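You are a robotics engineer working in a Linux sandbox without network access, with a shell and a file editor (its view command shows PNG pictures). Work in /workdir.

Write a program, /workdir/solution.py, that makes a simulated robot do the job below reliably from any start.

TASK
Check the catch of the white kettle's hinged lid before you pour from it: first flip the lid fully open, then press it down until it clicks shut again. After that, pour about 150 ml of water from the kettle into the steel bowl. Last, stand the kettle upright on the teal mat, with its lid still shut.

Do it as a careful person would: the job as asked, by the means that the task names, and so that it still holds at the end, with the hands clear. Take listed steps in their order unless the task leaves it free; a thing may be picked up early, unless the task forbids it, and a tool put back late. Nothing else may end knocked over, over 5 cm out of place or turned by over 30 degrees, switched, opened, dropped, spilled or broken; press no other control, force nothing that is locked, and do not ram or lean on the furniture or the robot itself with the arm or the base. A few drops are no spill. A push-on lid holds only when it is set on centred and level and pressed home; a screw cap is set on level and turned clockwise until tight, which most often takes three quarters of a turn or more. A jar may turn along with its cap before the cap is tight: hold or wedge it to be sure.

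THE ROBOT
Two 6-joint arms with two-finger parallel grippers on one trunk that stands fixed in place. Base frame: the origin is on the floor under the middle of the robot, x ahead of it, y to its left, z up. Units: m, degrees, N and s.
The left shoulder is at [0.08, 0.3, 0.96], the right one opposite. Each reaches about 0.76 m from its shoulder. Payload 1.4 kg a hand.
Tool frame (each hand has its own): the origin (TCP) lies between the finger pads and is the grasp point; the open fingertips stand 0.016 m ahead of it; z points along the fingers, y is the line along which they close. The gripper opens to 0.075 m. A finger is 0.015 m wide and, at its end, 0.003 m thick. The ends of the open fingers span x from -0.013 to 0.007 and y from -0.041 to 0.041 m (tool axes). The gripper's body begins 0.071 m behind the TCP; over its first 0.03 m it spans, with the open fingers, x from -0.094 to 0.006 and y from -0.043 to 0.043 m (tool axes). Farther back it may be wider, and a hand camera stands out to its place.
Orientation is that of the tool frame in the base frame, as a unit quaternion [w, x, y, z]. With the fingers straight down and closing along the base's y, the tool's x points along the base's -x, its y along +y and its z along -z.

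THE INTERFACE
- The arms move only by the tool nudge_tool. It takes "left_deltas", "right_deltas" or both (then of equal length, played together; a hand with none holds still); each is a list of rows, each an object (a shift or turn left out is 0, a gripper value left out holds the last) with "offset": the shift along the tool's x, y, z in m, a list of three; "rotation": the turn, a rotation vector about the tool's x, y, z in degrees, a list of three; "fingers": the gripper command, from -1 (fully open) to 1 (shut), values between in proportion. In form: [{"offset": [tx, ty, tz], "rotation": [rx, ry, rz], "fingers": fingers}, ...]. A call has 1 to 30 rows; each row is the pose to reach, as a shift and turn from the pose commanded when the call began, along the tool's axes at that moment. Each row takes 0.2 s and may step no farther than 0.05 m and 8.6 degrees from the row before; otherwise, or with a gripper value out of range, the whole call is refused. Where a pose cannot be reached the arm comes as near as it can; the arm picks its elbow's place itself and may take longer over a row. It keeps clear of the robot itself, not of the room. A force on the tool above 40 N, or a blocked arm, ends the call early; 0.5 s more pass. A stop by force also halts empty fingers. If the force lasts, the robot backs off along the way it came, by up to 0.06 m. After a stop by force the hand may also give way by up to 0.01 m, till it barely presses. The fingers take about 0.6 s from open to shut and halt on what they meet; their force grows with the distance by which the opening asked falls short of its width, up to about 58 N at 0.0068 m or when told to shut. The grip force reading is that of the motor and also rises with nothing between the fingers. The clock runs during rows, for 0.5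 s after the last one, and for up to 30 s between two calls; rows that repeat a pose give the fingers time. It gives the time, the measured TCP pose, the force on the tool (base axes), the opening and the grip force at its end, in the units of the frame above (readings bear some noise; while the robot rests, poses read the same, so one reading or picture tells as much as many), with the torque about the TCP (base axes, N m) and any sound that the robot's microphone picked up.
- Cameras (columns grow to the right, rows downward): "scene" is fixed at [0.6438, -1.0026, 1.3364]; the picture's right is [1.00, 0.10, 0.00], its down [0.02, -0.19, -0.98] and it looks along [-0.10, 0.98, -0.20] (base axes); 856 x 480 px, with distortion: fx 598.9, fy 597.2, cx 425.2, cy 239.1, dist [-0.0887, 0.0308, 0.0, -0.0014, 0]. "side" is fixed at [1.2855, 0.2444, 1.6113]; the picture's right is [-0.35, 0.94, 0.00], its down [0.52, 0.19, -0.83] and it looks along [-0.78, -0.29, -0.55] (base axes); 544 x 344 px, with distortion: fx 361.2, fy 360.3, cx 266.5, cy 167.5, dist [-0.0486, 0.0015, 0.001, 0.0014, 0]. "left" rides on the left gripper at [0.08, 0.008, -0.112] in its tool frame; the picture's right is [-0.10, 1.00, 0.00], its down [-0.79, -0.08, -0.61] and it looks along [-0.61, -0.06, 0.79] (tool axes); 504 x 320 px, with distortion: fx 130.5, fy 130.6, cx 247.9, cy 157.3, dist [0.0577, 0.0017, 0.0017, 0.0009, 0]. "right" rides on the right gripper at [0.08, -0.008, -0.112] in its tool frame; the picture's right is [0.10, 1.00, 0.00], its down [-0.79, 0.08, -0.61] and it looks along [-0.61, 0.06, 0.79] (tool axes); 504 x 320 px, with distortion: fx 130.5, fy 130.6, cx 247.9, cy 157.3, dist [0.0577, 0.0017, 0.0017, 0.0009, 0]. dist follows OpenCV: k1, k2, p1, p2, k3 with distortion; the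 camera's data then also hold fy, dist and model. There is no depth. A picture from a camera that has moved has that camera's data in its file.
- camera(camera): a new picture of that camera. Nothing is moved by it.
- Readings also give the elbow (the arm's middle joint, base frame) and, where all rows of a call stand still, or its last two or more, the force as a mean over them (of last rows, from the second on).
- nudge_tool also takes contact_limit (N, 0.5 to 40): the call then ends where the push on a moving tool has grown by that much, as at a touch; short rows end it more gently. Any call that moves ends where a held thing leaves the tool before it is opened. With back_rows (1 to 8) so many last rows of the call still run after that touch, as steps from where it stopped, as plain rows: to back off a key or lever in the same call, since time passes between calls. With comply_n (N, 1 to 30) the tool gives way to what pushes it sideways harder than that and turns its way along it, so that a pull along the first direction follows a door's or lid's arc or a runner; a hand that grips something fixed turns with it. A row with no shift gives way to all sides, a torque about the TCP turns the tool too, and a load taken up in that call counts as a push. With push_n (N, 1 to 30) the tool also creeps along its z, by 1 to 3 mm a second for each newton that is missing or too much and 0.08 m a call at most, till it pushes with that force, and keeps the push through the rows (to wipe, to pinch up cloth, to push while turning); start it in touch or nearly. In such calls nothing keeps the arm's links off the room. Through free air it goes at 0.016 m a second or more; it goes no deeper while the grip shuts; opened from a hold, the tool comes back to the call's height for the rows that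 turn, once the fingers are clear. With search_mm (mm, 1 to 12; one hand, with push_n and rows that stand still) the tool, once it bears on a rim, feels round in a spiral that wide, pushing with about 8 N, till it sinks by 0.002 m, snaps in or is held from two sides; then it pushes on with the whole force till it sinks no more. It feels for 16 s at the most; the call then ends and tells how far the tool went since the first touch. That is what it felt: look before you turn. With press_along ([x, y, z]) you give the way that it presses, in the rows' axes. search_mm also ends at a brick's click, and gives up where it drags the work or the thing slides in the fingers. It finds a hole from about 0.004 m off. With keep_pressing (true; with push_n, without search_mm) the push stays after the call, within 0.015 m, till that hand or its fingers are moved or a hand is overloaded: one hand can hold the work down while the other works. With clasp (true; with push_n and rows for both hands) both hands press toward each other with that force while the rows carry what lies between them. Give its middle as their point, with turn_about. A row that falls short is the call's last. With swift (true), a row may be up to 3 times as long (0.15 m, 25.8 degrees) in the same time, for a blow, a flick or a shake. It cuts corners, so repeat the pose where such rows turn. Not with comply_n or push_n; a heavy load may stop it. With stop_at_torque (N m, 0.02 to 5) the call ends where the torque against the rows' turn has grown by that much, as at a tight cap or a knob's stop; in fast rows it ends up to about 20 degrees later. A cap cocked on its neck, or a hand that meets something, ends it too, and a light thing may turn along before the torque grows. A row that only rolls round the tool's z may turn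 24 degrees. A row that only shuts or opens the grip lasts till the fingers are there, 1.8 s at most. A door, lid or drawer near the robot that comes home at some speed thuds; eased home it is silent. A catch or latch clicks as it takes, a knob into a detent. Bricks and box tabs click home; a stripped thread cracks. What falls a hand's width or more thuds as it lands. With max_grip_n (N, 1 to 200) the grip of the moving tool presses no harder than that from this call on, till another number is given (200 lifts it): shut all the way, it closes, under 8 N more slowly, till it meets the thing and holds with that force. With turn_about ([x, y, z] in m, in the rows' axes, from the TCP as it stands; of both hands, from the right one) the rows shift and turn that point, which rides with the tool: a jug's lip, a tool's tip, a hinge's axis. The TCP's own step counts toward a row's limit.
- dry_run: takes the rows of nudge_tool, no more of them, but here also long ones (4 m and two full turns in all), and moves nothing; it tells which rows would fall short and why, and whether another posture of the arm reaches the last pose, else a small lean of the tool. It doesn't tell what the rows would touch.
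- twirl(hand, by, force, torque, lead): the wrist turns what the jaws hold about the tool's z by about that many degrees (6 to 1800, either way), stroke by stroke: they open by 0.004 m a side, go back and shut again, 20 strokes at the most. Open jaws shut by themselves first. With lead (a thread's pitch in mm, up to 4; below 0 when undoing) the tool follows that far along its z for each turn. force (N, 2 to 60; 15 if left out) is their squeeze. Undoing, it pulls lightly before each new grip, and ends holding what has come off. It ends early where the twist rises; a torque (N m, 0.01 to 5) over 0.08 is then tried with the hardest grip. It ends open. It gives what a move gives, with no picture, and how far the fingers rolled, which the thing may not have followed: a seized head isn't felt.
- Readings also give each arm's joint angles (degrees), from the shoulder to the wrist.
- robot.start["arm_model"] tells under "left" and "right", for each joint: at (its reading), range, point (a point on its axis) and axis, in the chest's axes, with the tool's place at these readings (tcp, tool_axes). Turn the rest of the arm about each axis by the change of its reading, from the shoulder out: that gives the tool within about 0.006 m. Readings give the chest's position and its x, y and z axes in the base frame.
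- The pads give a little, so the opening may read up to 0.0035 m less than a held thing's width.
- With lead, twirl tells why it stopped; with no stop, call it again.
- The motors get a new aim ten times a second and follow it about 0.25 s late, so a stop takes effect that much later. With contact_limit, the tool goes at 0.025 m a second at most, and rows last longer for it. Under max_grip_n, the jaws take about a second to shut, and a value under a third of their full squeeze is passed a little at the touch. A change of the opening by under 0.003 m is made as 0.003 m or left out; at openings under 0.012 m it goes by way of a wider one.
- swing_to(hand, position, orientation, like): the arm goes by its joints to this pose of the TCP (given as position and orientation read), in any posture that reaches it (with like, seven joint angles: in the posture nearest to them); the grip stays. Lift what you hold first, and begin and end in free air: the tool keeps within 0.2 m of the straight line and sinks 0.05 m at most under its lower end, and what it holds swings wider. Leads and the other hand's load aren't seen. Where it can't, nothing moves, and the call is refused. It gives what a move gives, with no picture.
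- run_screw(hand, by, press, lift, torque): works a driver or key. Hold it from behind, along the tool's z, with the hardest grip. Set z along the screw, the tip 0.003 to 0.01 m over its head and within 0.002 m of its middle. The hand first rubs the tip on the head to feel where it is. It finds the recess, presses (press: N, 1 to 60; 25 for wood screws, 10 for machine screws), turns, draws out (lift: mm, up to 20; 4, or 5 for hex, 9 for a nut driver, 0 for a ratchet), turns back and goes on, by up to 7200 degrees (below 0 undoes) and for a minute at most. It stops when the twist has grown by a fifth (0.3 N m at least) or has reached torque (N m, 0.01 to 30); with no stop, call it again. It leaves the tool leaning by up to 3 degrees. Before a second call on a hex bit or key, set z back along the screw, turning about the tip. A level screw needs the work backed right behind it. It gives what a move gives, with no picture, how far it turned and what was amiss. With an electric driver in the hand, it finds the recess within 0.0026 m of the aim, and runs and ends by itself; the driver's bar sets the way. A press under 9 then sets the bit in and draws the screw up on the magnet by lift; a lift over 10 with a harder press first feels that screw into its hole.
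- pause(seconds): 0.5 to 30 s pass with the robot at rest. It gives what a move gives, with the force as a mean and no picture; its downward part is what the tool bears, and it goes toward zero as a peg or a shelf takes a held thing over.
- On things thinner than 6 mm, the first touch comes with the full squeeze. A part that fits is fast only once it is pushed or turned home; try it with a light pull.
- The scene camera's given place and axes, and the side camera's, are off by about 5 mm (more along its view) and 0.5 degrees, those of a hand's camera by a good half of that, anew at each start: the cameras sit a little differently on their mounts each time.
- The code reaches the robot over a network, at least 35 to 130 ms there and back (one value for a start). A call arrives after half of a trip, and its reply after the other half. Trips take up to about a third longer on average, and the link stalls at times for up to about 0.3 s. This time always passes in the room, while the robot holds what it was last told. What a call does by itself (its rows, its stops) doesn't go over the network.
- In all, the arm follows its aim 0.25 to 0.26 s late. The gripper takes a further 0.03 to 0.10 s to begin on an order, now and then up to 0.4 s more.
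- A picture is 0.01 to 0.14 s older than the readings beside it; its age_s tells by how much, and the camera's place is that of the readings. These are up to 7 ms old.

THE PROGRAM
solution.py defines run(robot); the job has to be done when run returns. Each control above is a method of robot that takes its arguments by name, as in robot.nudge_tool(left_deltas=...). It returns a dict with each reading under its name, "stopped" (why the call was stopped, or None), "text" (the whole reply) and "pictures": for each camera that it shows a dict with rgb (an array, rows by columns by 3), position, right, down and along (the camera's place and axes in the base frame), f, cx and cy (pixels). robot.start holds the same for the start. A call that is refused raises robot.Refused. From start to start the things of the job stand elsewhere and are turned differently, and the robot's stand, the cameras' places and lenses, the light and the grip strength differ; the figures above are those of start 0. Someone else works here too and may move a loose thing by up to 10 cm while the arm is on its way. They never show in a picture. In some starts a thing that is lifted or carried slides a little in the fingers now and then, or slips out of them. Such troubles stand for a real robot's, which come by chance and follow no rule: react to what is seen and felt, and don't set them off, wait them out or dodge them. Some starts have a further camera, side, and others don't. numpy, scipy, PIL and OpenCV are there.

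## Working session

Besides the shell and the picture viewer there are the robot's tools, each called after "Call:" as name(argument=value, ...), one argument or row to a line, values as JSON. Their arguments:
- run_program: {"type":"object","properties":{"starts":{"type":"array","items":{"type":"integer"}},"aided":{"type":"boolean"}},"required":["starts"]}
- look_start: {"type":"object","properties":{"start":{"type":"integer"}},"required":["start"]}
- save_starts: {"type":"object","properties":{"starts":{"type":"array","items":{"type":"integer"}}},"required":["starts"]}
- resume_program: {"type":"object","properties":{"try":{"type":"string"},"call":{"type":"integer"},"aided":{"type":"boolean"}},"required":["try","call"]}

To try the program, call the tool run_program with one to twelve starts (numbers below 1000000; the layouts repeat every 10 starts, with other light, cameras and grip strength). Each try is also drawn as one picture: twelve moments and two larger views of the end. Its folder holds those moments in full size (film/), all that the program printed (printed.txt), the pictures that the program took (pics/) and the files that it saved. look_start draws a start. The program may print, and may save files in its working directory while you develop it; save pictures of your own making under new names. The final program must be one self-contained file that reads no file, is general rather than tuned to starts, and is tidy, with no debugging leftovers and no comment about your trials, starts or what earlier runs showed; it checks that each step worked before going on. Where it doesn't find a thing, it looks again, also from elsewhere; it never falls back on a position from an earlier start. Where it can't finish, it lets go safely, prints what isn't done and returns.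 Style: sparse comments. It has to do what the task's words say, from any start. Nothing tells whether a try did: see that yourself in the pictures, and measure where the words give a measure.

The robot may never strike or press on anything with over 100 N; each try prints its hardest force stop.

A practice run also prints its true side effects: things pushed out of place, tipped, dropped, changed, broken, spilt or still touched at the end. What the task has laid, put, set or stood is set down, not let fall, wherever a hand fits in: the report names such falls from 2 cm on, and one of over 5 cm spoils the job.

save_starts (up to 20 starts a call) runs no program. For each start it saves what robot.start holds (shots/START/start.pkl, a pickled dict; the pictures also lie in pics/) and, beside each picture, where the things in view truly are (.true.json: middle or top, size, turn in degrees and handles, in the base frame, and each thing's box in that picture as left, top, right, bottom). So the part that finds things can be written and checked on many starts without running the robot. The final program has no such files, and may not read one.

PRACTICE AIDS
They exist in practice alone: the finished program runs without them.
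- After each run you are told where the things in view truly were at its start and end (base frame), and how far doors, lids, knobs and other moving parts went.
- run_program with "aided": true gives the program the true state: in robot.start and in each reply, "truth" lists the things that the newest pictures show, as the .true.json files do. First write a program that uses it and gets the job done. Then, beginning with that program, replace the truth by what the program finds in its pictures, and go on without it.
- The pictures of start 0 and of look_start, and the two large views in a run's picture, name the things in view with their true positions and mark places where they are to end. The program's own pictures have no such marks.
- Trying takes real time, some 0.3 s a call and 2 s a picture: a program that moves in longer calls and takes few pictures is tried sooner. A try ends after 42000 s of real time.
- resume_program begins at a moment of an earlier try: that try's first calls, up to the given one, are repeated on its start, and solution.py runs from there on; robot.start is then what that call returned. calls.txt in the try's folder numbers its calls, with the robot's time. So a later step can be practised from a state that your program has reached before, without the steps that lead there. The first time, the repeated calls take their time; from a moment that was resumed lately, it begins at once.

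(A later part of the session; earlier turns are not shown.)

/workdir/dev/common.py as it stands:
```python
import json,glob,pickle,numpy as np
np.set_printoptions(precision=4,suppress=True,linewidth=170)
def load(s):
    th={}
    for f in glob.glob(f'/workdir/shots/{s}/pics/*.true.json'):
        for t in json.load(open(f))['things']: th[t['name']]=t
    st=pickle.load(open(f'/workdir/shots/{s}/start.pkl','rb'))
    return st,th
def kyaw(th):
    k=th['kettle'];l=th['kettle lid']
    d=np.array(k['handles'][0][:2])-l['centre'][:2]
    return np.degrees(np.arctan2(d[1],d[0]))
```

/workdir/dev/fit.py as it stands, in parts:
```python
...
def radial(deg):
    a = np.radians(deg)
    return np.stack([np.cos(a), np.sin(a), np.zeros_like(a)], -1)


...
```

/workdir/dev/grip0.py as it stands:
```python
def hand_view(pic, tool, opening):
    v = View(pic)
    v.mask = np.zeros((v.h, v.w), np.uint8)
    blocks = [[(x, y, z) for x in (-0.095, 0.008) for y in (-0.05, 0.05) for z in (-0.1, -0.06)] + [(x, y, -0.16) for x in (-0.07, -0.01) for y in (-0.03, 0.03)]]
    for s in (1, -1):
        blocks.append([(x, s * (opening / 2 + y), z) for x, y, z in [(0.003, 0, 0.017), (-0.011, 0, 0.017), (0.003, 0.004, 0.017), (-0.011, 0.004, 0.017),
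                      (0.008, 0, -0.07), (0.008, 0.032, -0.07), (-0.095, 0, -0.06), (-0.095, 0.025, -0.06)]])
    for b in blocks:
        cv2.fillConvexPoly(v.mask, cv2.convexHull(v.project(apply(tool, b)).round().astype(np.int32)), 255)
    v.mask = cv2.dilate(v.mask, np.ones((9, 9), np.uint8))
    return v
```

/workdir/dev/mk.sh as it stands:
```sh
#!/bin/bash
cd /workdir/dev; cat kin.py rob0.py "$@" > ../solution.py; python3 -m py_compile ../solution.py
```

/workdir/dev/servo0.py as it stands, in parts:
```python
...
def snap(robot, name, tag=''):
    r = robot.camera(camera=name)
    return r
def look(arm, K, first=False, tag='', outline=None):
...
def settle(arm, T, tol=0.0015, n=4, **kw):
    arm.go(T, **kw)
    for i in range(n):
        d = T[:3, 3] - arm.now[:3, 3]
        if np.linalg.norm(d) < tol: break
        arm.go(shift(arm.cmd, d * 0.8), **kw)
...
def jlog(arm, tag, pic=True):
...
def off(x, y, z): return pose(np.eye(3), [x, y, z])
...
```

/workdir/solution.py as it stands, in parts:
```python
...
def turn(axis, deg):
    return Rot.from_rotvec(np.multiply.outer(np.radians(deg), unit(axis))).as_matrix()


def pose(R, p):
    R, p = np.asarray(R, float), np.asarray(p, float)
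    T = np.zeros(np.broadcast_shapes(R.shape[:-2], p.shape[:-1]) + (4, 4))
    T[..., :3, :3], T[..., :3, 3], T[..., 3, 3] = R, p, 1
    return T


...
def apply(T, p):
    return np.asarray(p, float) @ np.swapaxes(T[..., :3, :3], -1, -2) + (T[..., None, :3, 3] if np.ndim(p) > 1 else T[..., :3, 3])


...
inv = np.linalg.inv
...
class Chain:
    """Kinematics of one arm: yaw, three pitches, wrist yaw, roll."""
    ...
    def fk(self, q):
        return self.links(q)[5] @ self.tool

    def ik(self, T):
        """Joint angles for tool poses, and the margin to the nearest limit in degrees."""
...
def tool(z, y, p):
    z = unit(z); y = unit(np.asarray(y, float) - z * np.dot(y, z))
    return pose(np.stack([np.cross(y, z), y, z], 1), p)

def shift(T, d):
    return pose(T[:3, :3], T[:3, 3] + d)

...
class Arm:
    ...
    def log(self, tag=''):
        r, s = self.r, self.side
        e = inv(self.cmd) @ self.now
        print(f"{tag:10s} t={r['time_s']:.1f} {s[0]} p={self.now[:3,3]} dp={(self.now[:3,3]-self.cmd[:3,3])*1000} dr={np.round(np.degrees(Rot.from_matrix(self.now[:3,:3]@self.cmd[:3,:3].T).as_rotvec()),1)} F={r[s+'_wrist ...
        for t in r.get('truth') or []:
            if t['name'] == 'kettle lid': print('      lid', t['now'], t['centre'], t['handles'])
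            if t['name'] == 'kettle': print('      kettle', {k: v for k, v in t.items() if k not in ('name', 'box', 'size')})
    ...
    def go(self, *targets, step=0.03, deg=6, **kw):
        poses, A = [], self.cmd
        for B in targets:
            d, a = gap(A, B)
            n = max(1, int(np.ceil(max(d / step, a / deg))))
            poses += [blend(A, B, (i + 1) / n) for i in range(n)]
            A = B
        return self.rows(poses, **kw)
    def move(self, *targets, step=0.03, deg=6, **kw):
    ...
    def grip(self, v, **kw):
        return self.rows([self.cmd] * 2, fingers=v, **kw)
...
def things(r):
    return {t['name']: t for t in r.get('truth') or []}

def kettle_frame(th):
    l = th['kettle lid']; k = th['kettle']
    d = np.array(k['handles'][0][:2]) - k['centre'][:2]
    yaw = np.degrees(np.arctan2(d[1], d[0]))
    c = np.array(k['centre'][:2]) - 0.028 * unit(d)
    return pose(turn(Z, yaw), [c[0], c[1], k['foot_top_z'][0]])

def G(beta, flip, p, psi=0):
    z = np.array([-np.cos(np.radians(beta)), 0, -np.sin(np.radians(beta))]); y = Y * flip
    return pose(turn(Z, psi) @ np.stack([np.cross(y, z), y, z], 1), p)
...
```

```bash
cd /workdir/dev
cat >> servo0.py <<'EOF'
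def GB(s, beta=15, d=0.028, z=0.085):
    g = pose(turn(Y, -3.9), [0, 0, 0]) @ G(beta, -1, [0, s * d, 0], -90 * s)
    return shift(g, [0.1263, 0, z]) @ off(-0.002, 0, -0.016)
def take_B(A, K, s):
    g = GB(s); back = -s * Y
    A.move(K @ shift(g, back * 0.10 + [0.02, 0, 0.08]))
    K = look(A, K, True)
    settle(A, K @ shift(g, back * 0.08 + [0, 0, 0.015]), tol=0.003, fingers=-0.3); K = look(A, K)
    settle(A, K @ shift(g, back * 0.045 + [0, 0, 0.004])); K = look(A, K)
    settle(A, K @ g); K = look(A, K)
    A.grip(1); A.log('handle'); return look(A, K)
def tilt_pose(tip, az, th):
    return pose(turn(Z, az + 180) @ turn(Y, -th), tip) @ off(0.082, 0, -0.195)
EOF
cat > e8.py <<'EOF'
def run(robot):
    th = things(robot.start); K = kettle_frame(th); B = np.array(th['steel mixing bowl']['centre'])
    L = Arm(robot, 'left'); R = Arm(robot, 'right')
    R.move(R.chain.fk([-40,-30,85,65,90,0]))
    L.move(L.chain.fk([0,-30,80,65,90,0]))
    KL = take_B(L, K, 1)
    g = inv(KL) @ L.now
    jlog(L, 'held')
    C = L.cmd
    for h in (20, 40, 60, 80, 100, 120, 100, 120, 100):
        L.go(shift(C, [0, 0, h / 1000]), step=0.01); jlog(L, f'h={h}')
    KL = look(L, L.now @ inv(g))
    az = -10; d = radial(az)
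    def P(t): return tilt_pose(np.r_[B[:2] - 0.03 * d[:2], 1.025 + np.interp(t, [0, 30, 45, 60, 75], [0.24, 0.20, 0.15, 0.11, 0.08])], az, t) @ GB(1)
    L.go(shift(C, [0, 0, 0.2])); L.move(P(0), step=0.02, deg=4); jlog(L, 'over')
    R.move(tool([0.35,0.5,-0.8], [-0.5,0.35,0], [B[0]-0.09,B[1]-0.15,1.13]))
    for t in (20, 35, 45):
        L.go(P(t), deg=2); jlog(L, f't={t}')
    for t in range(48, 80, 3):
        L.go(P(t), deg=1); jlog(L, f't={t}'); snap(robot, 'right')
    print(things(snap(robot, 'side')))
    L.go(P(45), P(20), P(0), deg=3); jlog(L, 'back'); snap(robot, 'right'); snap(robot, 'side'); look(L, L.now @ inv(g))
EOF
./mk.sh cam.py fit.py kmodel.py grip0.py servo0.py e8.py
python3 - <<'EOF'
import sys;sys.path.insert(0,'/workdir/dev')
exec(open('/workdir/solution.py').read())
from common import *
st,th=load(7);K=kettle_frame(th);L=Chain(st,'left');R=Chain(st,'right');B = np.array(th['steel mixing bowl']['centre'])
g=GB(1);print(g)
for T in(g,shift(g,[0.02,-0.1,0.08]),shift(g,[0,-0.08,0.015]),shift(g,[0,0,0.2])): print(L.ik(K@T))
az = -10; d = radial(az)
def P(t): return tilt_pose(np.r_[B[:2] - 0.03 * d[:2], 1.025 + np.interp(t, [0, 30, 45, 60, 75], [0.24, 0.20, 0.15, 0.11, 0.08])], az, t) @ GB(1)
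for t in(0,20,35,45,60,80): print(t,P(t)[:3,3],L.ik(P(t)))
print(R.ik(tool([0.35,0.5,-0.8], [-0.5,0.35,0], [B[0]-0.09,B[1]-0.15,1.13])))
EOF
```

```text
[[ 0.0657 -0.9977  0.0176  0.1259]
 [-0.2588 -0.      0.9659  0.0131]
 [-0.9637 -0.068  -0.2582  0.0911]
 [ 0.      0.      0.      1.    ]]
(array([ 45.8951,  -3.5312, 136.9362, -25.8289, 121.2281,  13.3607]), np.float64(38.063786236724496))
(array([ 63.8939, -24.0111, 131.4364,   5.3474, 138.1562,  21.4011]), np.float64(39.84379831845473))
(array([ 56.9095, -20.8921, 145.4778, -14.3672, 131.6549,  17.7893]), np.float64(29.522219978445094))
(array([ 45.8951,  -8.0915,  93.9961,  21.6715, 121.2281,  13.3607]), np.float64(56.77192560869635))
0 [ 0.2245 -0.1916  1.1611] (array([60.4407, 13.4169, 77.9464, 18.0311, 51.0422, -8.4464]), np.float64(49.04223341154455))
20 [ 0.2018 -0.1876  1.2118] (array([59.8013, 17.9314, 61.63  , 29.8877, 45.2884, 10.6901]), np.float64(43.28836471956381))
35 [ 0.2028 -0.1877  1.2424] (array([57.685 , 24.427 , 47.7859, 36.2059, 39.6057, 25.4814]), np.float64(21.195199751699693))
45 [ 0.212  -0.1894  1.2485] (array([55.6913, 27.7543, 44.2483, 35.0418, 35.4829, 35.8619]), np.float64(16.251875880843418))
60 [ 0.2382 -0.194   1.2631] (array([52.1951, 37.212 , 30.7307, 35.4947, 29.3398, 52.9088]), np.float64(2.0386479778975843))
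80 [ 0.2928 -0.2036  1.2917] (array([47.336 , 49.9325, 13.7512, 30.443 , 22.4696, 80.2896]), np.float64(-29.83667726260302))
(array([-24.4349,  14.0764,  54.3071, 103.6594,  53.396 , -76.8073]), np.float64(-15.659427091911255))
```

```bash
cd /workdir/dev; python3 - <<'EOF'
import sys;sys.path.insert(0,'/workdir/dev')
exec(open('/workdir/solution.py').read())
from common import *
st,th=load(7);K=kettle_frame(th);L=Chain(st,'left');R=Chain(st,'right');B = np.array(th['steel mixing bowl']['centre'])
for az in(-30,-10,10,30,50):
  d = radial(az)
  def P(t): return tilt_pose(np.r_[B[:2] - 0.03 * d[:2], 1.025 + np.interp(t, [0, 30, 45, 60, 75], [0.22, 0.18, 0.12, 0.07, 0.04])], az, t) @ GB(1)
  print(az,[round(L.ik(P(t))[1]) for t in(0,20,35,45,60,70,80,85)])
for q in([-30,10,70,70,70,0],[-35,20,70,70,60,-20],[-35,25,60,80,55,-30]):
  T=R.fk(q);print(T[:3,3],T[:3,2],apply(T,[0.08,0,-0.112]))
EOF
```

```text
-30 [20, 15, -24, -42, -90, -147, -212, -228]
-10 [49, 43, 38, 33, 27, 19, 0, -13]
10 [58, 28, 15, 21, 25, 20, 9, 0]
30 [-18, -45, -49, -34, -15, -9, -7, -9]
50 [-124, -147, -141, -117, -80, -61, -45, -39]
[ 0.4121 -0.4376  1.1003] [ 0.578   0.0613 -0.8138] [ 0.2874 -0.4098  1.1514]
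[ 0.4227 -0.4683  1.042 ] [ 0.5295  0.2397 -0.8137] [ 0.2957 -0.4767  1.0946]
[ 0.4249 -0.461   1.0553] [ 0.5027  0.3483 -0.7912] [ 0.2999 -0.4919  1.1038]
```

```bash
cd /workdir/dev; python3 - <<'EOF'
s=open('e8.py').read()
s=s.replace("az = -10","az = 3").replace("[0.24, 0.20, 0.15, 0.11, 0.08]","[0.22, 0.18, 0.12, 0.07, 0.04]")
s=s.replace("R.move(tool([0.35,0.5,-0.8], [-0.5,0.35,0], [B[0]-0.09,B[1]-0.15,1.13]))","R.move(R.chain.fk([-20,25,45,75,70,-10]), R.chain.fk([-14,35,35,75,60,-20])); R.log()")
open('e8.py','w').write(s)
EOF
./mk.sh cam.py fit.py kmodel.py grip0.py servo0.py e8.py;python3 - <<'EOF'
import sys;sys.path.insert(0,'/workdir/dev')
exec(open('/workdir/solution.py').read())
from common import *
st,th=load(7);R=Chain(st,'right')
for q in([-20,25,45,75,70,-10],[-14,35,35,75,60,-20]):
  T=R.fk(q);print(T[:3,3],T[:3,2],apply(T,[0.08,0,-0.112]))
EOF
```

```text
[ 0.4899 -0.4035  1.1239] [ 0.6235  0.1371 -0.7697] [ 0.3575 -0.41    1.161 ]
[ 0.5394 -0.3472  1.108 ] [ 0.603   0.365  -0.7094] [ 0.414  -0.3981  1.1331]
```

Call:
run_program(
  starts=[7],
  aided=true,
)

```text
start 7: the program crashed; ended at 67 s after 66 calls; force stops 0; side effects: kettle tipped; bowl was pushed out of place; kettle is still touched; picture: runs/012_start7/film.png
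truly, at the start (base frame, m): kettle lid middle [0.424, 0.178, 1.099], turned to -0.0 degrees (shut 0.0, open 82.0); kettle middle [0.417, 0.15, 0.998], turned -102.0 degrees; steel mixing bowl middle [0.461, -0.22, 0.962], turned -34.0 degrees; silicone mat middle [0.709, 0.119, 0.903], turned -155.0 degrees; kettle switch middle [0.318, 0.148, 0.922], turned to -0.0 degrees (shut 0.0, open 14.0); silicone spatula middle [0.468, -0.581, 0.906], turned -90.0 degrees; medium glass beaker middle [0.701, 0.312, 0.947], turned -102.0 degrees; rinsing beaker middle [0.724, 0.439, 0.963], turned -82.0 degrees
truly, at the end (base frame, m): kettle lid middle [0.372, -0.224, 1.101], turned to -0.0 degrees (shut 0.0, open 82.0); kettle middle [0.276, -0.222, 1.061], turned -159.0 degrees; steel mixing bowl middle [0.473, -0.333, 0.962], turned 22.0 degrees; silicone mat middle [0.709, 0.119, 0.903], turned -155.0 degrees; kettle switch middle [0.193, -0.128, 1.056], turned to -0.0 degrees (shut 0.0, open 14.0); silicone spatula middle [0.468, -0.581, 0.906], turned -90.0 degrees; cream jar lid middle [0.665, -0.6, 0.949], turned -80.0 degrees; cream jar middle [0.665, -0.6, 0.926], turned -80.0 degrees; large glass beaker middle [0.82, -0.484, 0.963], turned -90.0 degrees; cream jar lid middle [0.74, -0.695, 0.949], turned -20.0 degrees; cream jar middle [0.74, -0.695, 0.926], turned -20.0 degrees
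truly, parts that move: kettle lid turns from 0 (shut) to 82 (open) degrees: -0 at the start, -0 to -0 on the way, -0 at the end; kettle switch turns from 0 (shut) to 14 (open) degrees: -0 at the start, -0 to -0 on the way, -0 at the end
. -87.] dq [0.3 3.2 4.0 9.7 0.8 1.8] tau [ 1.60  6.14  6.04  3.21 -0.53  0.27] Jz [-0.53 -0.40 -0.16 -0.05  0.03] F [-4.6, 6.2, -14.2] gap 0.0211 lid -0.0 [0.355, -0.233, 1.135] tilt 41 foot 0.916
      >> left 61.7 [] off 0.082 16.6 [62.4 30.1 58.  30.1 56.  43.4]
t=45     dp [ -0.   2. -82.] dq [0.2 3.3 3.1 9.7 1.6 0.7] tau [-0.03  4.59  3.54  1.44  0.16  0.23] Jz [-0.53 -0.40 -0.16 -0.06  0.04] F [-0.2, 0.5, -8.8] gap 0.0211 lid -0.0 [0.368, -0.226, 1.113] tilt 49 foot 0.907
      >> left 64.4 [] off 0.085 17.0 [61.6 30.7 58.  29.6 54.8 46.3]
t=48     dp [ -0.   2. -85.] dq [ 0.3  3.3  3.3 10.2  1.8  0.4] tau [ 0.99  5.75  5.28  2.58 -0.23  0.05] Jz [-0.53 -0.40 -0.15 -0.06  0.04] F [-3.1, 4.4, -12.5] gap 0.0211 lid -0.0 [0.371, -0.224, 1.104] tilt 52 foot 0.902
      >> left 67.0 ['left hand out of reach, approached as far as the arm can: row 3 (row 3: the arm would meet the other arm; short by 0.004 m and 2.0 degrees)'] off 0.087 16.3 [61.5 30.9 58.  29.5 54.7 46.8]
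Traceback (most recent call last):
  File "solution.py", line 528, in run
    L.go(P(t), deg=1); jlog(L, f't={t}'); snap(robot, 'right')
    ~~~~^^^^^^^^^^^^^
  File "solution.py", line 162, in go
    return self.rows(poses, **kw)
           ~~~~~~~~~^^^^^^^^^^^^^
  File "solution.py", line 150, in rows
    raise RuntimeError(self.r['text'])
RuntimeError: time_s: 67.0
left_position: [0.2168, -0.2444, 1.1345]
left_orientation: [0.075, 0.258, 0.792, -0.549]
left_wrist_force: [-3.8, 7.3, -13.4]
left_moment: [-0.28, 0.61, 0.04]
left_finger_gap: 0.0211
left_grip_force: 58.6
left_joint angles: [61.5, 30.9, 0.0, 58.0, 29.5, 54.7, 46.8]
left_elbow: [0.1341, 0.1629, 1.187]
left hand out of reach, approached as far as the arm can: row 3 (row 3: the arm would meet the other arm; short by 0.004 m and 2.0 degrees)
right_position: [0.5367, -0.3485, 1.1096]
right_orientation: [0.353, -0.122, 0.916, 0.145]
right_wrist_force: [-5.8, 1.2, -4.3]
right_moment: [0.02, -0.02, -0.11]
right_finger_gap: 0.075
right_grip_force: 0.2
right_joint angles: [-14.0, 33.0, 0.0, 38.0, 73.3, 60.6, -19.7]
right_elbow: [0.2191, -0.34, 1.1812]
left joints allow a turn about the tool's z of: [0.0, 0.0]
chest position: [0.0001, -0.0, 0.96]
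chest axes: [[1.0, 0.0, -0.0001], [0.0, 1.0, 0.0001], [0.0001, -0.0001, 1.0]]
```

```bash
cd /workdir/runs; grep -v "kettle {" $(ls -d 012*)/printed.txt | cut -c1-220 | head -22
```

```text
   look  0.69 141 K [0.4335 0.1713 0.8817] up [0.0095 0.0411 0.9991] tool in K [ 0.1541 -0.0921  0.1862] z [-0.0302  0.9647 -0.2617]
   look  0.54 129 K [0.4401 0.1746 0.884 ] up [0.0172 0.0427 0.9989] tool in K [ 0.1381 -0.0593  0.1026] z [-0.0839  0.9646 -0.2499]
   look  0.65 106 K [0.436  0.1762 0.8851] up [0.0273 0.049  0.9984] tool in K [ 0.1264 -0.0332  0.0931] z [ 0.0475  0.9666 -0.2517]
   look  0.7 65 K [0.4345 0.1775 0.8862] up [0.0394 0.0437 0.9983] tool in K [0.1267 0.0096 0.0895] z [ 0.0485  0.9658 -0.2547]
handle     t=18.4 l p=[0.4103 0.0571 0.9821] dp=[-3.8775  2.5075 -3.5257] dr=[ 0.1  0.6 -0.3] F=[-3.8, 3.4, 0.9] M=[-0.22, -0.06, -0.12] gap=0.0216 gf=58.9 stop=None
      lid -0.0 [0.424, 0.177, 1.099] [[0.427, 0.193, 1.122]]
   look  0.54 45 K [0.4322 0.1779 0.8864] up [0.0494 0.042  0.9979] tool in K [0.1272 0.0089 0.0893] z [ 0.0683  0.9669 -0.2459]
held     dp [-4.  3. -4.] dq [-0.1 -0.7  1.0  0.3 -0.4  0.1] tau [-0.07 -0.47  0.80  0.19  0.11  0.03] Jz [-0.40 -0.43 -0.21  0.01  0.01] F [-3.8, 3.0, 0.1] gap 0.0216 lid -0.0 [0.424, 0.177, 1.099] tilt 0 foot 0.9
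      >> left 21.0 [] off 0.022 2.9 [ 40.9  -5.5 137.7 -22.7 108.9  14.1]
h=20     dp [ -5.   2. -21.] dq [-0.1  1.3  1.4  0.5 -0.7  1.1] tau [ 0.08  1.66  1.54  0.27 -0.25  0.27] Jz [-0.40 -0.43 -0.21  0.01  0.01] F [1.0, -0.5, -6.3] gap 0.0213 lid -0.0 [0.427, 0.175, 1.101] tilt 2 foot 0.899
      >> left 23.5 [] off 0.04 6.3 [ 40.8  -6.8 134.9 -15.3 108.   15.3]
h=40     dp [-11.   2. -38.] dq [ 0.0  2.0  2.0  2.4 -1.5  2.3] tau [-0.17  3.51  3.57  1.20 -0.31  0.43] Jz [-0.40 -0.43 -0.20  0.02  0.01] F [1.3, -0.1, -10.8] gap 0.0213 lid -0.0 [0.429, 0.174, 1.104] tilt 5 foot 0.89
      >> left 26.0 [] off 0.058 9.5 [ 40.8  -7.6 132.1  -8.3 107.3  16.4]
h=60     dp [-16.   3. -55.] dq [-0.1  2.7  2.7  4.5 -2.2  3.5] tau [-0.33  3.96  4.27  1.46 -0.36  0.67] Jz [-0.39 -0.43 -0.19  0.02  0.01] F [0.9, 0.4, -12.1] gap 0.0213 lid -0.0 [0.43, 0.173, 1.107] tilt 8 foot 0.897
      >> left 28.6 [] off 0.075 12.7 [ 40.8  -8.3 129.2  -1.4 106.5  17.7]
h=80     dp [-22.   4. -72.] dq [-0.1  3.0  3.6  6.4 -3.0  4.7] tau [-0.37  4.45  4.92  1.75 -0.45  0.80] Jz [-0.39 -0.43 -0.19  0.02  0.01] F [0.6, 0.5, -13.2] gap 0.0216 lid -0.0 [0.43, 0.172, 1.109] tilt 11 foot 0.897
      >> left 31.1 [] off 0.079 13.5 [ 40.8  -8.8 125.2   3.8 105.9  18. ]
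h=100    dp [-22.   2. -75.] dq [-0.1  3.2  3.7  6.9 -3.6  5.0] tau [-0.37  4.54  5.05  1.71 -0.51  0.90] Jz [-0.39 -0.43 -0.18  0.02  0.01] F [0.6, 0.5, -13.6] gap 0.0216 lid -0.0 [0.432, 0.17, 1.125] tilt 12 foot 0.913
      >> left 33.4 [] off 0.078 13.5 [ 40.7  -9.1 120.8   8.5 105.9  18. ]
h=120    dp [-20.   1. -75.] dq [-0.1  3.2  3.6  7.0 -3.6  5.0] tau [-0.33  4.79  5.17  1.70 -0.57  0.91] Jz [-0.39 -0.43 -0.18  0.02  0.01] F [1.1, 0.1, -14.0] gap 0.0216 lid -0.0 [0.434, 0.168, 1.145] tilt 12 foot 0.93
      >> left 35.7 [] off 0.072 13.8 [ 40.8  -9.1 123.8   5.7 105.9  18.1]
h=100    dp [-23.   2. -69.] dq [-0.1  2.9  2.3  8.8 -3.6  5.1] tau [-0.04  2.90  2.37  0.48 -0.62  0.94] Jz [-0.39 -0.43 -0.18  0.02  0.01] F [2.7, -2.0, -8.3] gap 0.0216 lid -0.0 [0.432, 0.17, 1.131] tilt 12 foot 0.919
```

```bash
cd /workdir; ls; ls dev; cat dev/mk.sh; cat dev/kin.py
```

```text
__pycache__
dev
pics
runs
shots
solution.py
start0
tmp
cam.py
common.py
dv.py
e1.py
e2.py
e3.py
e4.py
e5.py
e6.py
e7.py
e8.py
fit.py
grip0.py
kin.py
kmodel.py
mk.sh
mont.py
rob0.py
servo0.py
showshots.py
t_ba.py
t_f.py
t_k.py
t_kin.py
t_reach.py
#!/bin/bash
cd /workdir/dev; cat kin.py rob0.py "$@" > ../solution.py; python3 -m py_compile ../solution.py
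import numpy as np
from scipy.spatial.transform import Rotation as Rot


def unit(v):
    v = np.asarray(v, float)
    return v / np.linalg.norm(v, axis=-1, keepdims=True)


def turn(axis, deg):
    return Rot.from_rotvec(np.multiply.outer(np.radians(deg), unit(axis))).as_matrix()


def pose(R, p):
    R, p = np.asarray(R, float), np.asarray(p, float)
    T = np.zeros(np.broadcast_shapes(R.shape[:-2], p.shape[:-1]) + (4, 4))
    T[..., :3, :3], T[..., :3, 3], T[..., 3, 3] = R, p, 1
    return T


def about(point, axis, deg):
    R = turn(axis, deg)
    return pose(R, np.asarray(point, float) - R @ np.asarray(point, float))


def apply(T, p):
    return np.asarray(p, float) @ np.swapaxes(T[..., :3, :3], -1, -2) + (T[..., None, :3, 3] if np.ndim(p) > 1 else T[..., :3, 3])


def wrap(deg):
    return (np.asarray(deg) + 180) % 360 - 180


inv = np.linalg.inv
X, Y, Z = np.eye(3)


class Chain:
    """Kinematics of one arm: yaw, three pitches, wrist yaw, roll."""

    def __init__(self, start, side):
        m = start["arm_model"][side]
        keep = [0, 1, 3, 4, 5, 6]
        chest = pose(np.array(start["chest axes"]).T, start["chest position"])
        self.at = np.array(m["at"])[keep]
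        self.lo, self.hi = np.array(m["range"])[keep].T
        self.point = apply(chest, np.array(m["point"])[keep])
        self.axis = unit(np.array(m["axis"])[keep] @ chest[:3, :3].T)
        self.tool = chest @ pose(Rot.from_matrix(np.array(m["tool_axes"]).T).as_matrix(), m["tcp"])
        links = self.links(np.array([0, 0, 90, 90, 90, 0.]))
        P = np.array([apply(links[i], self.point[i]) for i in range(6)])
        A = np.array([links[i][:3, :3] @ self.axis[i] for i in range(6)])
        self.T0 = links[5] @ self.tool
        self.sign = np.sign([A[0, 2], A[4, 0], A[5, 2]])
        wrist = np.array([P[5, 0], P[5, 1], P[4, 2]])
        self.wrist = apply(inv(self.T0), wrist)
        self.base, self.shoulder = P[0], P[1]
        self.upper = np.linalg.norm(P[2] - P[1])
        self.fore = np.linalg.norm(P[3] - P[2])
        self.crook = np.degrees(np.arctan2(*(P[3] - P[2])[[2, 0]]))
        self.neck = np.linalg.norm(wrist - P[3])

    def links(self, q):
        q = np.asarray(q, float)
        T, out = np.eye(4), []
        for i in range(6):
            T = T @ about(self.point[i], self.axis[i], q[..., i] - self.at[i])
            out.append(T)
        return out

    def fk(self, q):
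        return self.links(q)[5] @ self.tool

    def ik(self, T):
        """Joint angles for tool poses, and the margin to the nearest limit in degrees."""
        w = apply(T, self.wrist) - self.base
        yaw = np.degrees(np.arctan2(w[..., 1], w[..., 0]))
        R = turn(Z, -yaw) @ T[..., :3, :3]
        z = R[..., 2]
        pitch = np.degrees(np.arctan2(z[..., 0], z[..., 2])) % 360
        side = np.degrees(np.arcsin(np.clip(z[..., 1], -1, 1)))
        R = turn(X, -side) @ turn(Y, 180 - pitch) @ R @ self.T0[:3, :3].T
        roll = np.degrees(np.arctan2(R[..., 1, 0], R[..., 0, 0]))
        off = self.shoulder - self.base
        r = np.hypot(w[..., 0], w[..., 1]) - off[0] - self.neck * np.sin(np.radians(pitch))
        h = w[..., 2] - off[2] - self.neck * np.cos(np.radians(pitch))
        d = np.hypot(r, h)
        c = (d * d - self.upper ** 2 - self.fore ** 2) / (2 * self.upper * self.fore)
        bend = np.arccos(np.clip(c, -1, 1))
        lean = np.degrees(np.arctan2(r, h) - np.arctan2(self.fore * np.sin(bend), self.upper + self.fore * np.cos(bend)))
        elbow = np.degrees(bend) + self.crook
        q = np.stack([yaw * self.sign[0], lean, elbow, wrap(pitch - lean - elbow), 90 + side * self.sign[1], roll * self.sign[2]], -1)
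        margin = np.minimum(q - self.lo, self.hi - q).min(-1)
        return q, np.minimum(margin, (0.97 - c) * 150)
```

```bash
cd /workdir/dev; cat rob0.py; cat servo0.py; cat e8.py
```

```text
import pickle
np.set_printoptions(precision=4, suppress=True, linewidth=170)

def quat(R):
    return np.roll(Rot.from_matrix(R).as_quat(), 1).tolist()

def read_pose(r, side):
    return pose(Rot.from_quat(np.roll(r[side + "_orientation"], -1)).as_matrix(), r[side + "_position"])

def gap(A, B):
    return np.linalg.norm(A[:3, 3] - B[:3, 3]), np.degrees(Rot.from_matrix(A[:3, :3].T @ B[:3, :3]).magnitude())

def blend(A, B, t):
    rv = Rot.from_matrix(A[:3, :3].T @ B[:3, :3]).as_rotvec()
    return pose(A[:3, :3] @ Rot.from_rotvec(rv * t).as_matrix(), A[:3, 3] * (1 - t) + B[:3, 3] * t)

def tool(z, y, p):
    z = unit(z); y = unit(np.asarray(y, float) - z * np.dot(y, z))
    return pose(np.stack([np.cross(y, z), y, z], 1), p)

def shift(T, d):
    return pose(T[:3, :3], T[:3, 3] + d)

VERB = True
class Arm:
    def __init__(self, robot, side, model=None):
        self.robot, self.side = robot, side
        self.r = robot.start
        self.cmd = read_pose(self.r, side)
        self.chain = Chain(robot.start if 'arm_model' in robot.start else pickle.load(open('/workdir/shots/4/start.pkl', 'rb')), side)
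    @property
    def now(self): return read_pose(self.r, self.side)
    def q(self): return np.array(self.r[self.side + "_joint angles"])[[0, 1, 3, 4, 5, 6]]
    def log(self, tag=''):
        r, s = self.r, self.side
        e = inv(self.cmd) @ self.now
        print(f"{tag:10s} t={r['time_s']:.1f} {s[0]} p={self.now[:3,3]} dp={(self.now[:3,3]-self.cmd[:3,3])*1000} dr={np.round(np.degrees(Rot.from_matrix(self.now[:3,:3]@self.cmd[:3,:3].T).as_rotvec()),1)} F={r[s+'_wrist_force']} M={r[s+'_moment']} gap={r[s+'_finger_gap']} gf={r[s+'_grip_force']} stop={r['stopped']}")
        for t in r.get('truth') or []:
            if t['name'] == 'kettle lid': print('      lid', t['now'], t['centre'], t['handles'])
            if t['name'] == 'kettle': print('      kettle', {k: v for k, v in t.items() if k not in ('name', 'box', 'size')})
    def rows(self, poses, fingers=None, **kw):
        for i in range(0, len(poses), 30):
            part = poses[i:i + 30]
            rows = []
            for T in part:
                D = inv(self.cmd) @ T
                row = {"offset": D[:3, 3].tolist(), "rotation": np.degrees(Rot.from_matrix(D[:3, :3]).as_rotvec()).tolist()}
                if fingers is not None: row["fingers"] = fingers
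                rows.append(row)
            self.r = self.robot.nudge_tool(**{self.side + "_deltas": rows}, **kw)
            self.cmd = part[-1]
            ex = [l for l in self.r['text'].split('\n') if l and not l.startswith(('left_', 'right_', 'time_s', 'chest', 'left joints', 'right joints', 'stops so far'))]
            d, a = gap(self.cmd, self.now)
            if ex or d > 0.02 and VERB: print('      >>', self.side, round(self.r['time_s'], 1), ex, 'off', round(d, 3), round(a, 1), self.q())
            if 'out of reach' in self.r['text']:
                raise RuntimeError(self.r['text'])
            if self.r["stopped"]:
                self.cmd = self.now
                break
        return self.r
    def go(self, *targets, step=0.03, deg=6, **kw):
        poses, A = [], self.cmd
        for B in targets:
            d, a = gap(A, B)
            n = max(1, int(np.ceil(max(d / step, a / deg))))
            poses += [blend(A, B, (i + 1) / n) for i in range(n)]
            A = B
        return self.rows(poses, **kw)
    def move(self, *targets, step=0.03, deg=6, **kw):
        poses, A = [], self.cmd
        for B in targets:
            (qa, _), (qb, m) = self.chain.ik(A), self.chain.ik(B)
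            assert m > 0, (qb, m)
            qa = np.clip(qa, self.chain.lo + 0.5, self.chain.hi - 0.5)
            n = 1
            while True:
                P = list(self.chain.fk(np.linspace(qa, qb, n + 1)[1:]))
                if all(gap(a, b)[0] < step and gap(a, b)[1] < deg for a, b in zip([A] + P, P)): break
                n += 1
            poses += P[:-1] + [B]
            A = B
        return self.rows(poses, **kw)
    def grip(self, v, **kw):
        return self.rows([self.cmd] * 2, fingers=v, **kw)
    def swing(self, T):
        self.r = self.robot.swing_to(hand=self.side, position=T[:3, 3].tolist(), orientation=quat(T[:3, :3]))
        self.cmd = T
        return self.r

def things(r):
    return {t['name']: t for t in r.get('truth') or []}

def kettle_frame(th):
    l = th['kettle lid']; k = th['kettle']
    d = np.array(k['handles'][0][:2]) - k['centre'][:2]
    yaw = np.degrees(np.arctan2(d[1], d[0]))
    c = np.array(k['centre'][:2]) - 0.028 * unit(d)
    return pose(turn(Z, yaw), [c[0], c[1], k['foot_top_z'][0]])

def G(beta, flip, p, psi=0):
    z = np.array([-np.cos(np.radians(beta)), 0, -np.sin(np.radians(beta))]); y = Y * flip
    return pose(turn(Z, psi) @ np.stack([np.cross(y, z), y, z], 1), p)
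SHOTS = []
def snap(robot, name, tag=''):
    r = robot.camera(camera=name)
    return r
def look(arm, K, first=False, tag='', outline=None):
    r = snap(arm.robot, arm.side)
    pic = r['pictures'][arm.side]
    v = hand_view(pic, arm.now, arm.r[arm.side + '_finger_gap'])
    outline = outline or kettle_outline
    res = []
    for i in range(12 if first else 1):
        d = np.random.RandomState(i).randn(3) * 0.012 * (i > 0)
        res.append(fit([v], outline, K, [0.015, 0.015, 0.015, 3, 3, 4], start=shift(K, d), reaches=(12, 8, 6, 4, 3, 2, 2) if first else (6, 4, 3, 2, 2), centre=(0.05, 0, 0.15)))
    T, q, n = max(res, key=lambda x: x[1])
    SHOTS.append(dict(tag=tag, pic=pic, tool=arm.now, gap=arm.r[arm.side + '_finger_gap'], K=T, truth=r.get('truth'), q=arm.q()))
    pickle.dump(SHOTS, open('shots.pkl', 'wb'))
    rel = inv(T) @ arm.now
    print('   look', tag, round(q, 2), n, 'K', T[:3, 3], 'up', T[:3, 2], 'tool in K', rel[:3, 3], 'z', rel[:3, 2])
    return T
def settle(arm, T, tol=0.0015, n=4, **kw):
    arm.go(T, **kw)
    for i in range(n):
        d = T[:3, 3] - arm.now[:3, 3]
        if np.linalg.norm(d) < tol: break
        arm.go(shift(arm.cmd, d * 0.8), **kw)
def lid_T(a):
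    return about([0.058, 0, 0.199], Y, a)
def torques(arm):
    q = arm.q(); links = arm.chain.links(q); p = arm.now[:3, 3]
    F, M = np.array(arm.r[arm.side + '_wrist_force']), np.array(arm.r[arm.side + '_moment'])
    J = []
    for i in range(6):
        a = links[i][:3, :3] @ arm.chain.axis[i]; o = apply(links[i], arm.chain.point[i])
        J.append(np.r_[np.cross(a, p - o), a])
    J = np.array(J)
    return J @ np.r_[F, M], J
def jlog(arm, tag, pic=True):
    arm.r = arm.robot.pause(seconds=0.6)
    tau, J = torques(arm)
    dq = arm.q() - arm.chain.ik(arm.cmd)[0]
    s = ''
    if pic:
        th = things(snap(arm.robot, 'scene'))
        if 'kettle lid' in th: s = f"lid {th['kettle lid']['now']} {th['kettle lid']['centre']}"
        if 'kettle' in th: s += f" tilt {th['kettle']['tilt']} foot {th['kettle']['foot_top_z'][0]}"
    f = lambda v, n: np.array2string(np.asarray(v), precision=n, floatmode='fixed', suppress_small=True)
    print(f"{tag:8s} dp {f((arm.now[:3,3]-arm.cmd[:3,3])*1000,0)} dq {f(dq,1)} tau {f(tau,2)} Jz {f(J[[1,2,3,4,5],2],2)} F {arm.r[arm.side+'_wrist_force']} gap {arm.r[arm.side+'_finger_gap']} {s}")
def both(A, TA, B, TB, n, **kw):
    args = {}
    for arm, T in ((A, TA), (B, TB)):
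        rows = []
        for i in range(n):
            D = inv(arm.cmd) @ blend(arm.cmd, T, (i + 1) / n)
            rows.append({"offset": D[:3, 3].tolist(), "rotation": np.degrees(Rot.from_matrix(D[:3, :3]).as_rotvec()).tolist()})
        args[arm.side + '_deltas'] = rows
    r = A.robot.nudge_tool(**args, **kw)
    for arm, T in ((A, TA), (B, TB)):
        arm.r = r; arm.cmd = arm.now if r['stopped'] else T
    ex = [l for l in r['text'].split('\n') if l and not l.startswith(('left', 'right', 'time_s', 'chest'))]
    if ex: print('      >>', ex)
    if 'out of reach' in r['text']: raise RuntimeError(r['text'])
    return r
def off(x, y, z): return pose(np.eye(3), [x, y, z])
def take_handle(R, K, g):
    R.move(K @ shift(g @ off(0, 0, -0.11), [0, 0, 0.05]))
    K = look(R, K, True)
    settle(R, K @ g @ off(0, 0, -0.08), tol=0.003); K = look(R, K)
    settle(R, K @ g @ off(0, 0, -0.03), fingers=-0.3); K = look(R, K)
    settle(R, K @ g); K = look(R, K)
    R.grip(1); R.log('handle'); return look(R, K)
def take_knob(L, K, psi, beta=45):
    at = G(beta, -1, [-0.016, 0, 0.2205], psi) @ off(0.002, 0, -0.008 if beta > 30 else -0.005)
    L.move(K @ shift(at @ off(0, 0, -0.06), [0, 0, 0.04]))
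    K = look(L, K, True)
    settle(L, K @ shift(at, [0, 0, 0.03]), fingers=-0.2); K = look(L, K)
    settle(L, K @ shift(at, [0, 0, 0.01])); K = look(L, K)
    settle(L, K @ at); K = look(L, K)
    L.grip(1); L.log('gripped'); return look(L, K)
def GB(s, beta=15, d=0.028, z=0.085):
    g = pose(turn(Y, -3.9), [0, 0, 0]) @ G(beta, -1, [0, s * d, 0], -90 * s)
    return shift(g, [0.1263, 0, z]) @ off(-0.002, 0, -0.016)
def take_B(A, K, s):
    g = GB(s); back = -s * Y
    A.move(K @ shift(g, back * 0.10 + [0.02, 0, 0.08]))
    K = look(A, K, True)
    settle(A, K @ shift(g, back * 0.08 + [0, 0, 0.015]), tol=0.003, fingers=-0.3); K = look(A, K)
    settle(A, K @ shift(g, back * 0.045 + [0, 0, 0.004])); K = look(A, K)
    settle(A, K @ g); K = look(A, K)
    A.grip(1); A.log('handle'); return look(A, K)
def tilt_pose(tip, az, th):
    return pose(turn(Z, az + 180) @ turn(Y, -th), tip) @ off(0.082, 0, -0.195)
def run(robot):
    th = things(robot.start); K = kettle_frame(th); B = np.array(th['steel mixing bowl']['centre'])
    L = Arm(robot, 'left'); R = Arm(robot, 'right')
    R.move(R.chain.fk([-40,-30,85,65,90,0]))
    L.move(L.chain.fk([0,-30,80,65,90,0]))
    KL = take_B(L, K, 1)
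    g = inv(KL) @ L.now
    jlog(L, 'held')
    C = L.cmd
    for h in (20, 40, 60, 80, 100, 120, 100, 120, 100):
        L.go(shift(C, [0, 0, h / 1000]), step=0.01); jlog(L, f'h={h}')
    KL = look(L, L.now @ inv(g))
    az = 3; d = radial(az)
    def P(t): return tilt_pose(np.r_[B[:2] - 0.03 * d[:2], 1.025 + np.interp(t, [0, 30, 45, 60, 75], [0.22, 0.18, 0.12, 0.07, 0.04])], az, t) @ GB(1)
    L.go(shift(C, [0, 0, 0.2])); L.move(P(0), step=0.02, deg=4); jlog(L, 'over')
    R.move(R.chain.fk([-20,25,45,75,70,-10]), R.chain.fk([-14,35,35,75,60,-20])); R.log()
    for t in (20, 35, 45):
        L.go(P(t), deg=2); jlog(L, f't={t}')
    for t in range(48, 80, 3):
        L.go(P(t), deg=1); jlog(L, f't={t}'); snap(robot, 'right')
    print(things(snap(robot, 'side')))
    L.go(P(45), P(20), P(0), deg=3); jlog(L, 'back'); snap(robot, 'right'); snap(robot, 'side'); look(L, L.now @ inv(g))
```

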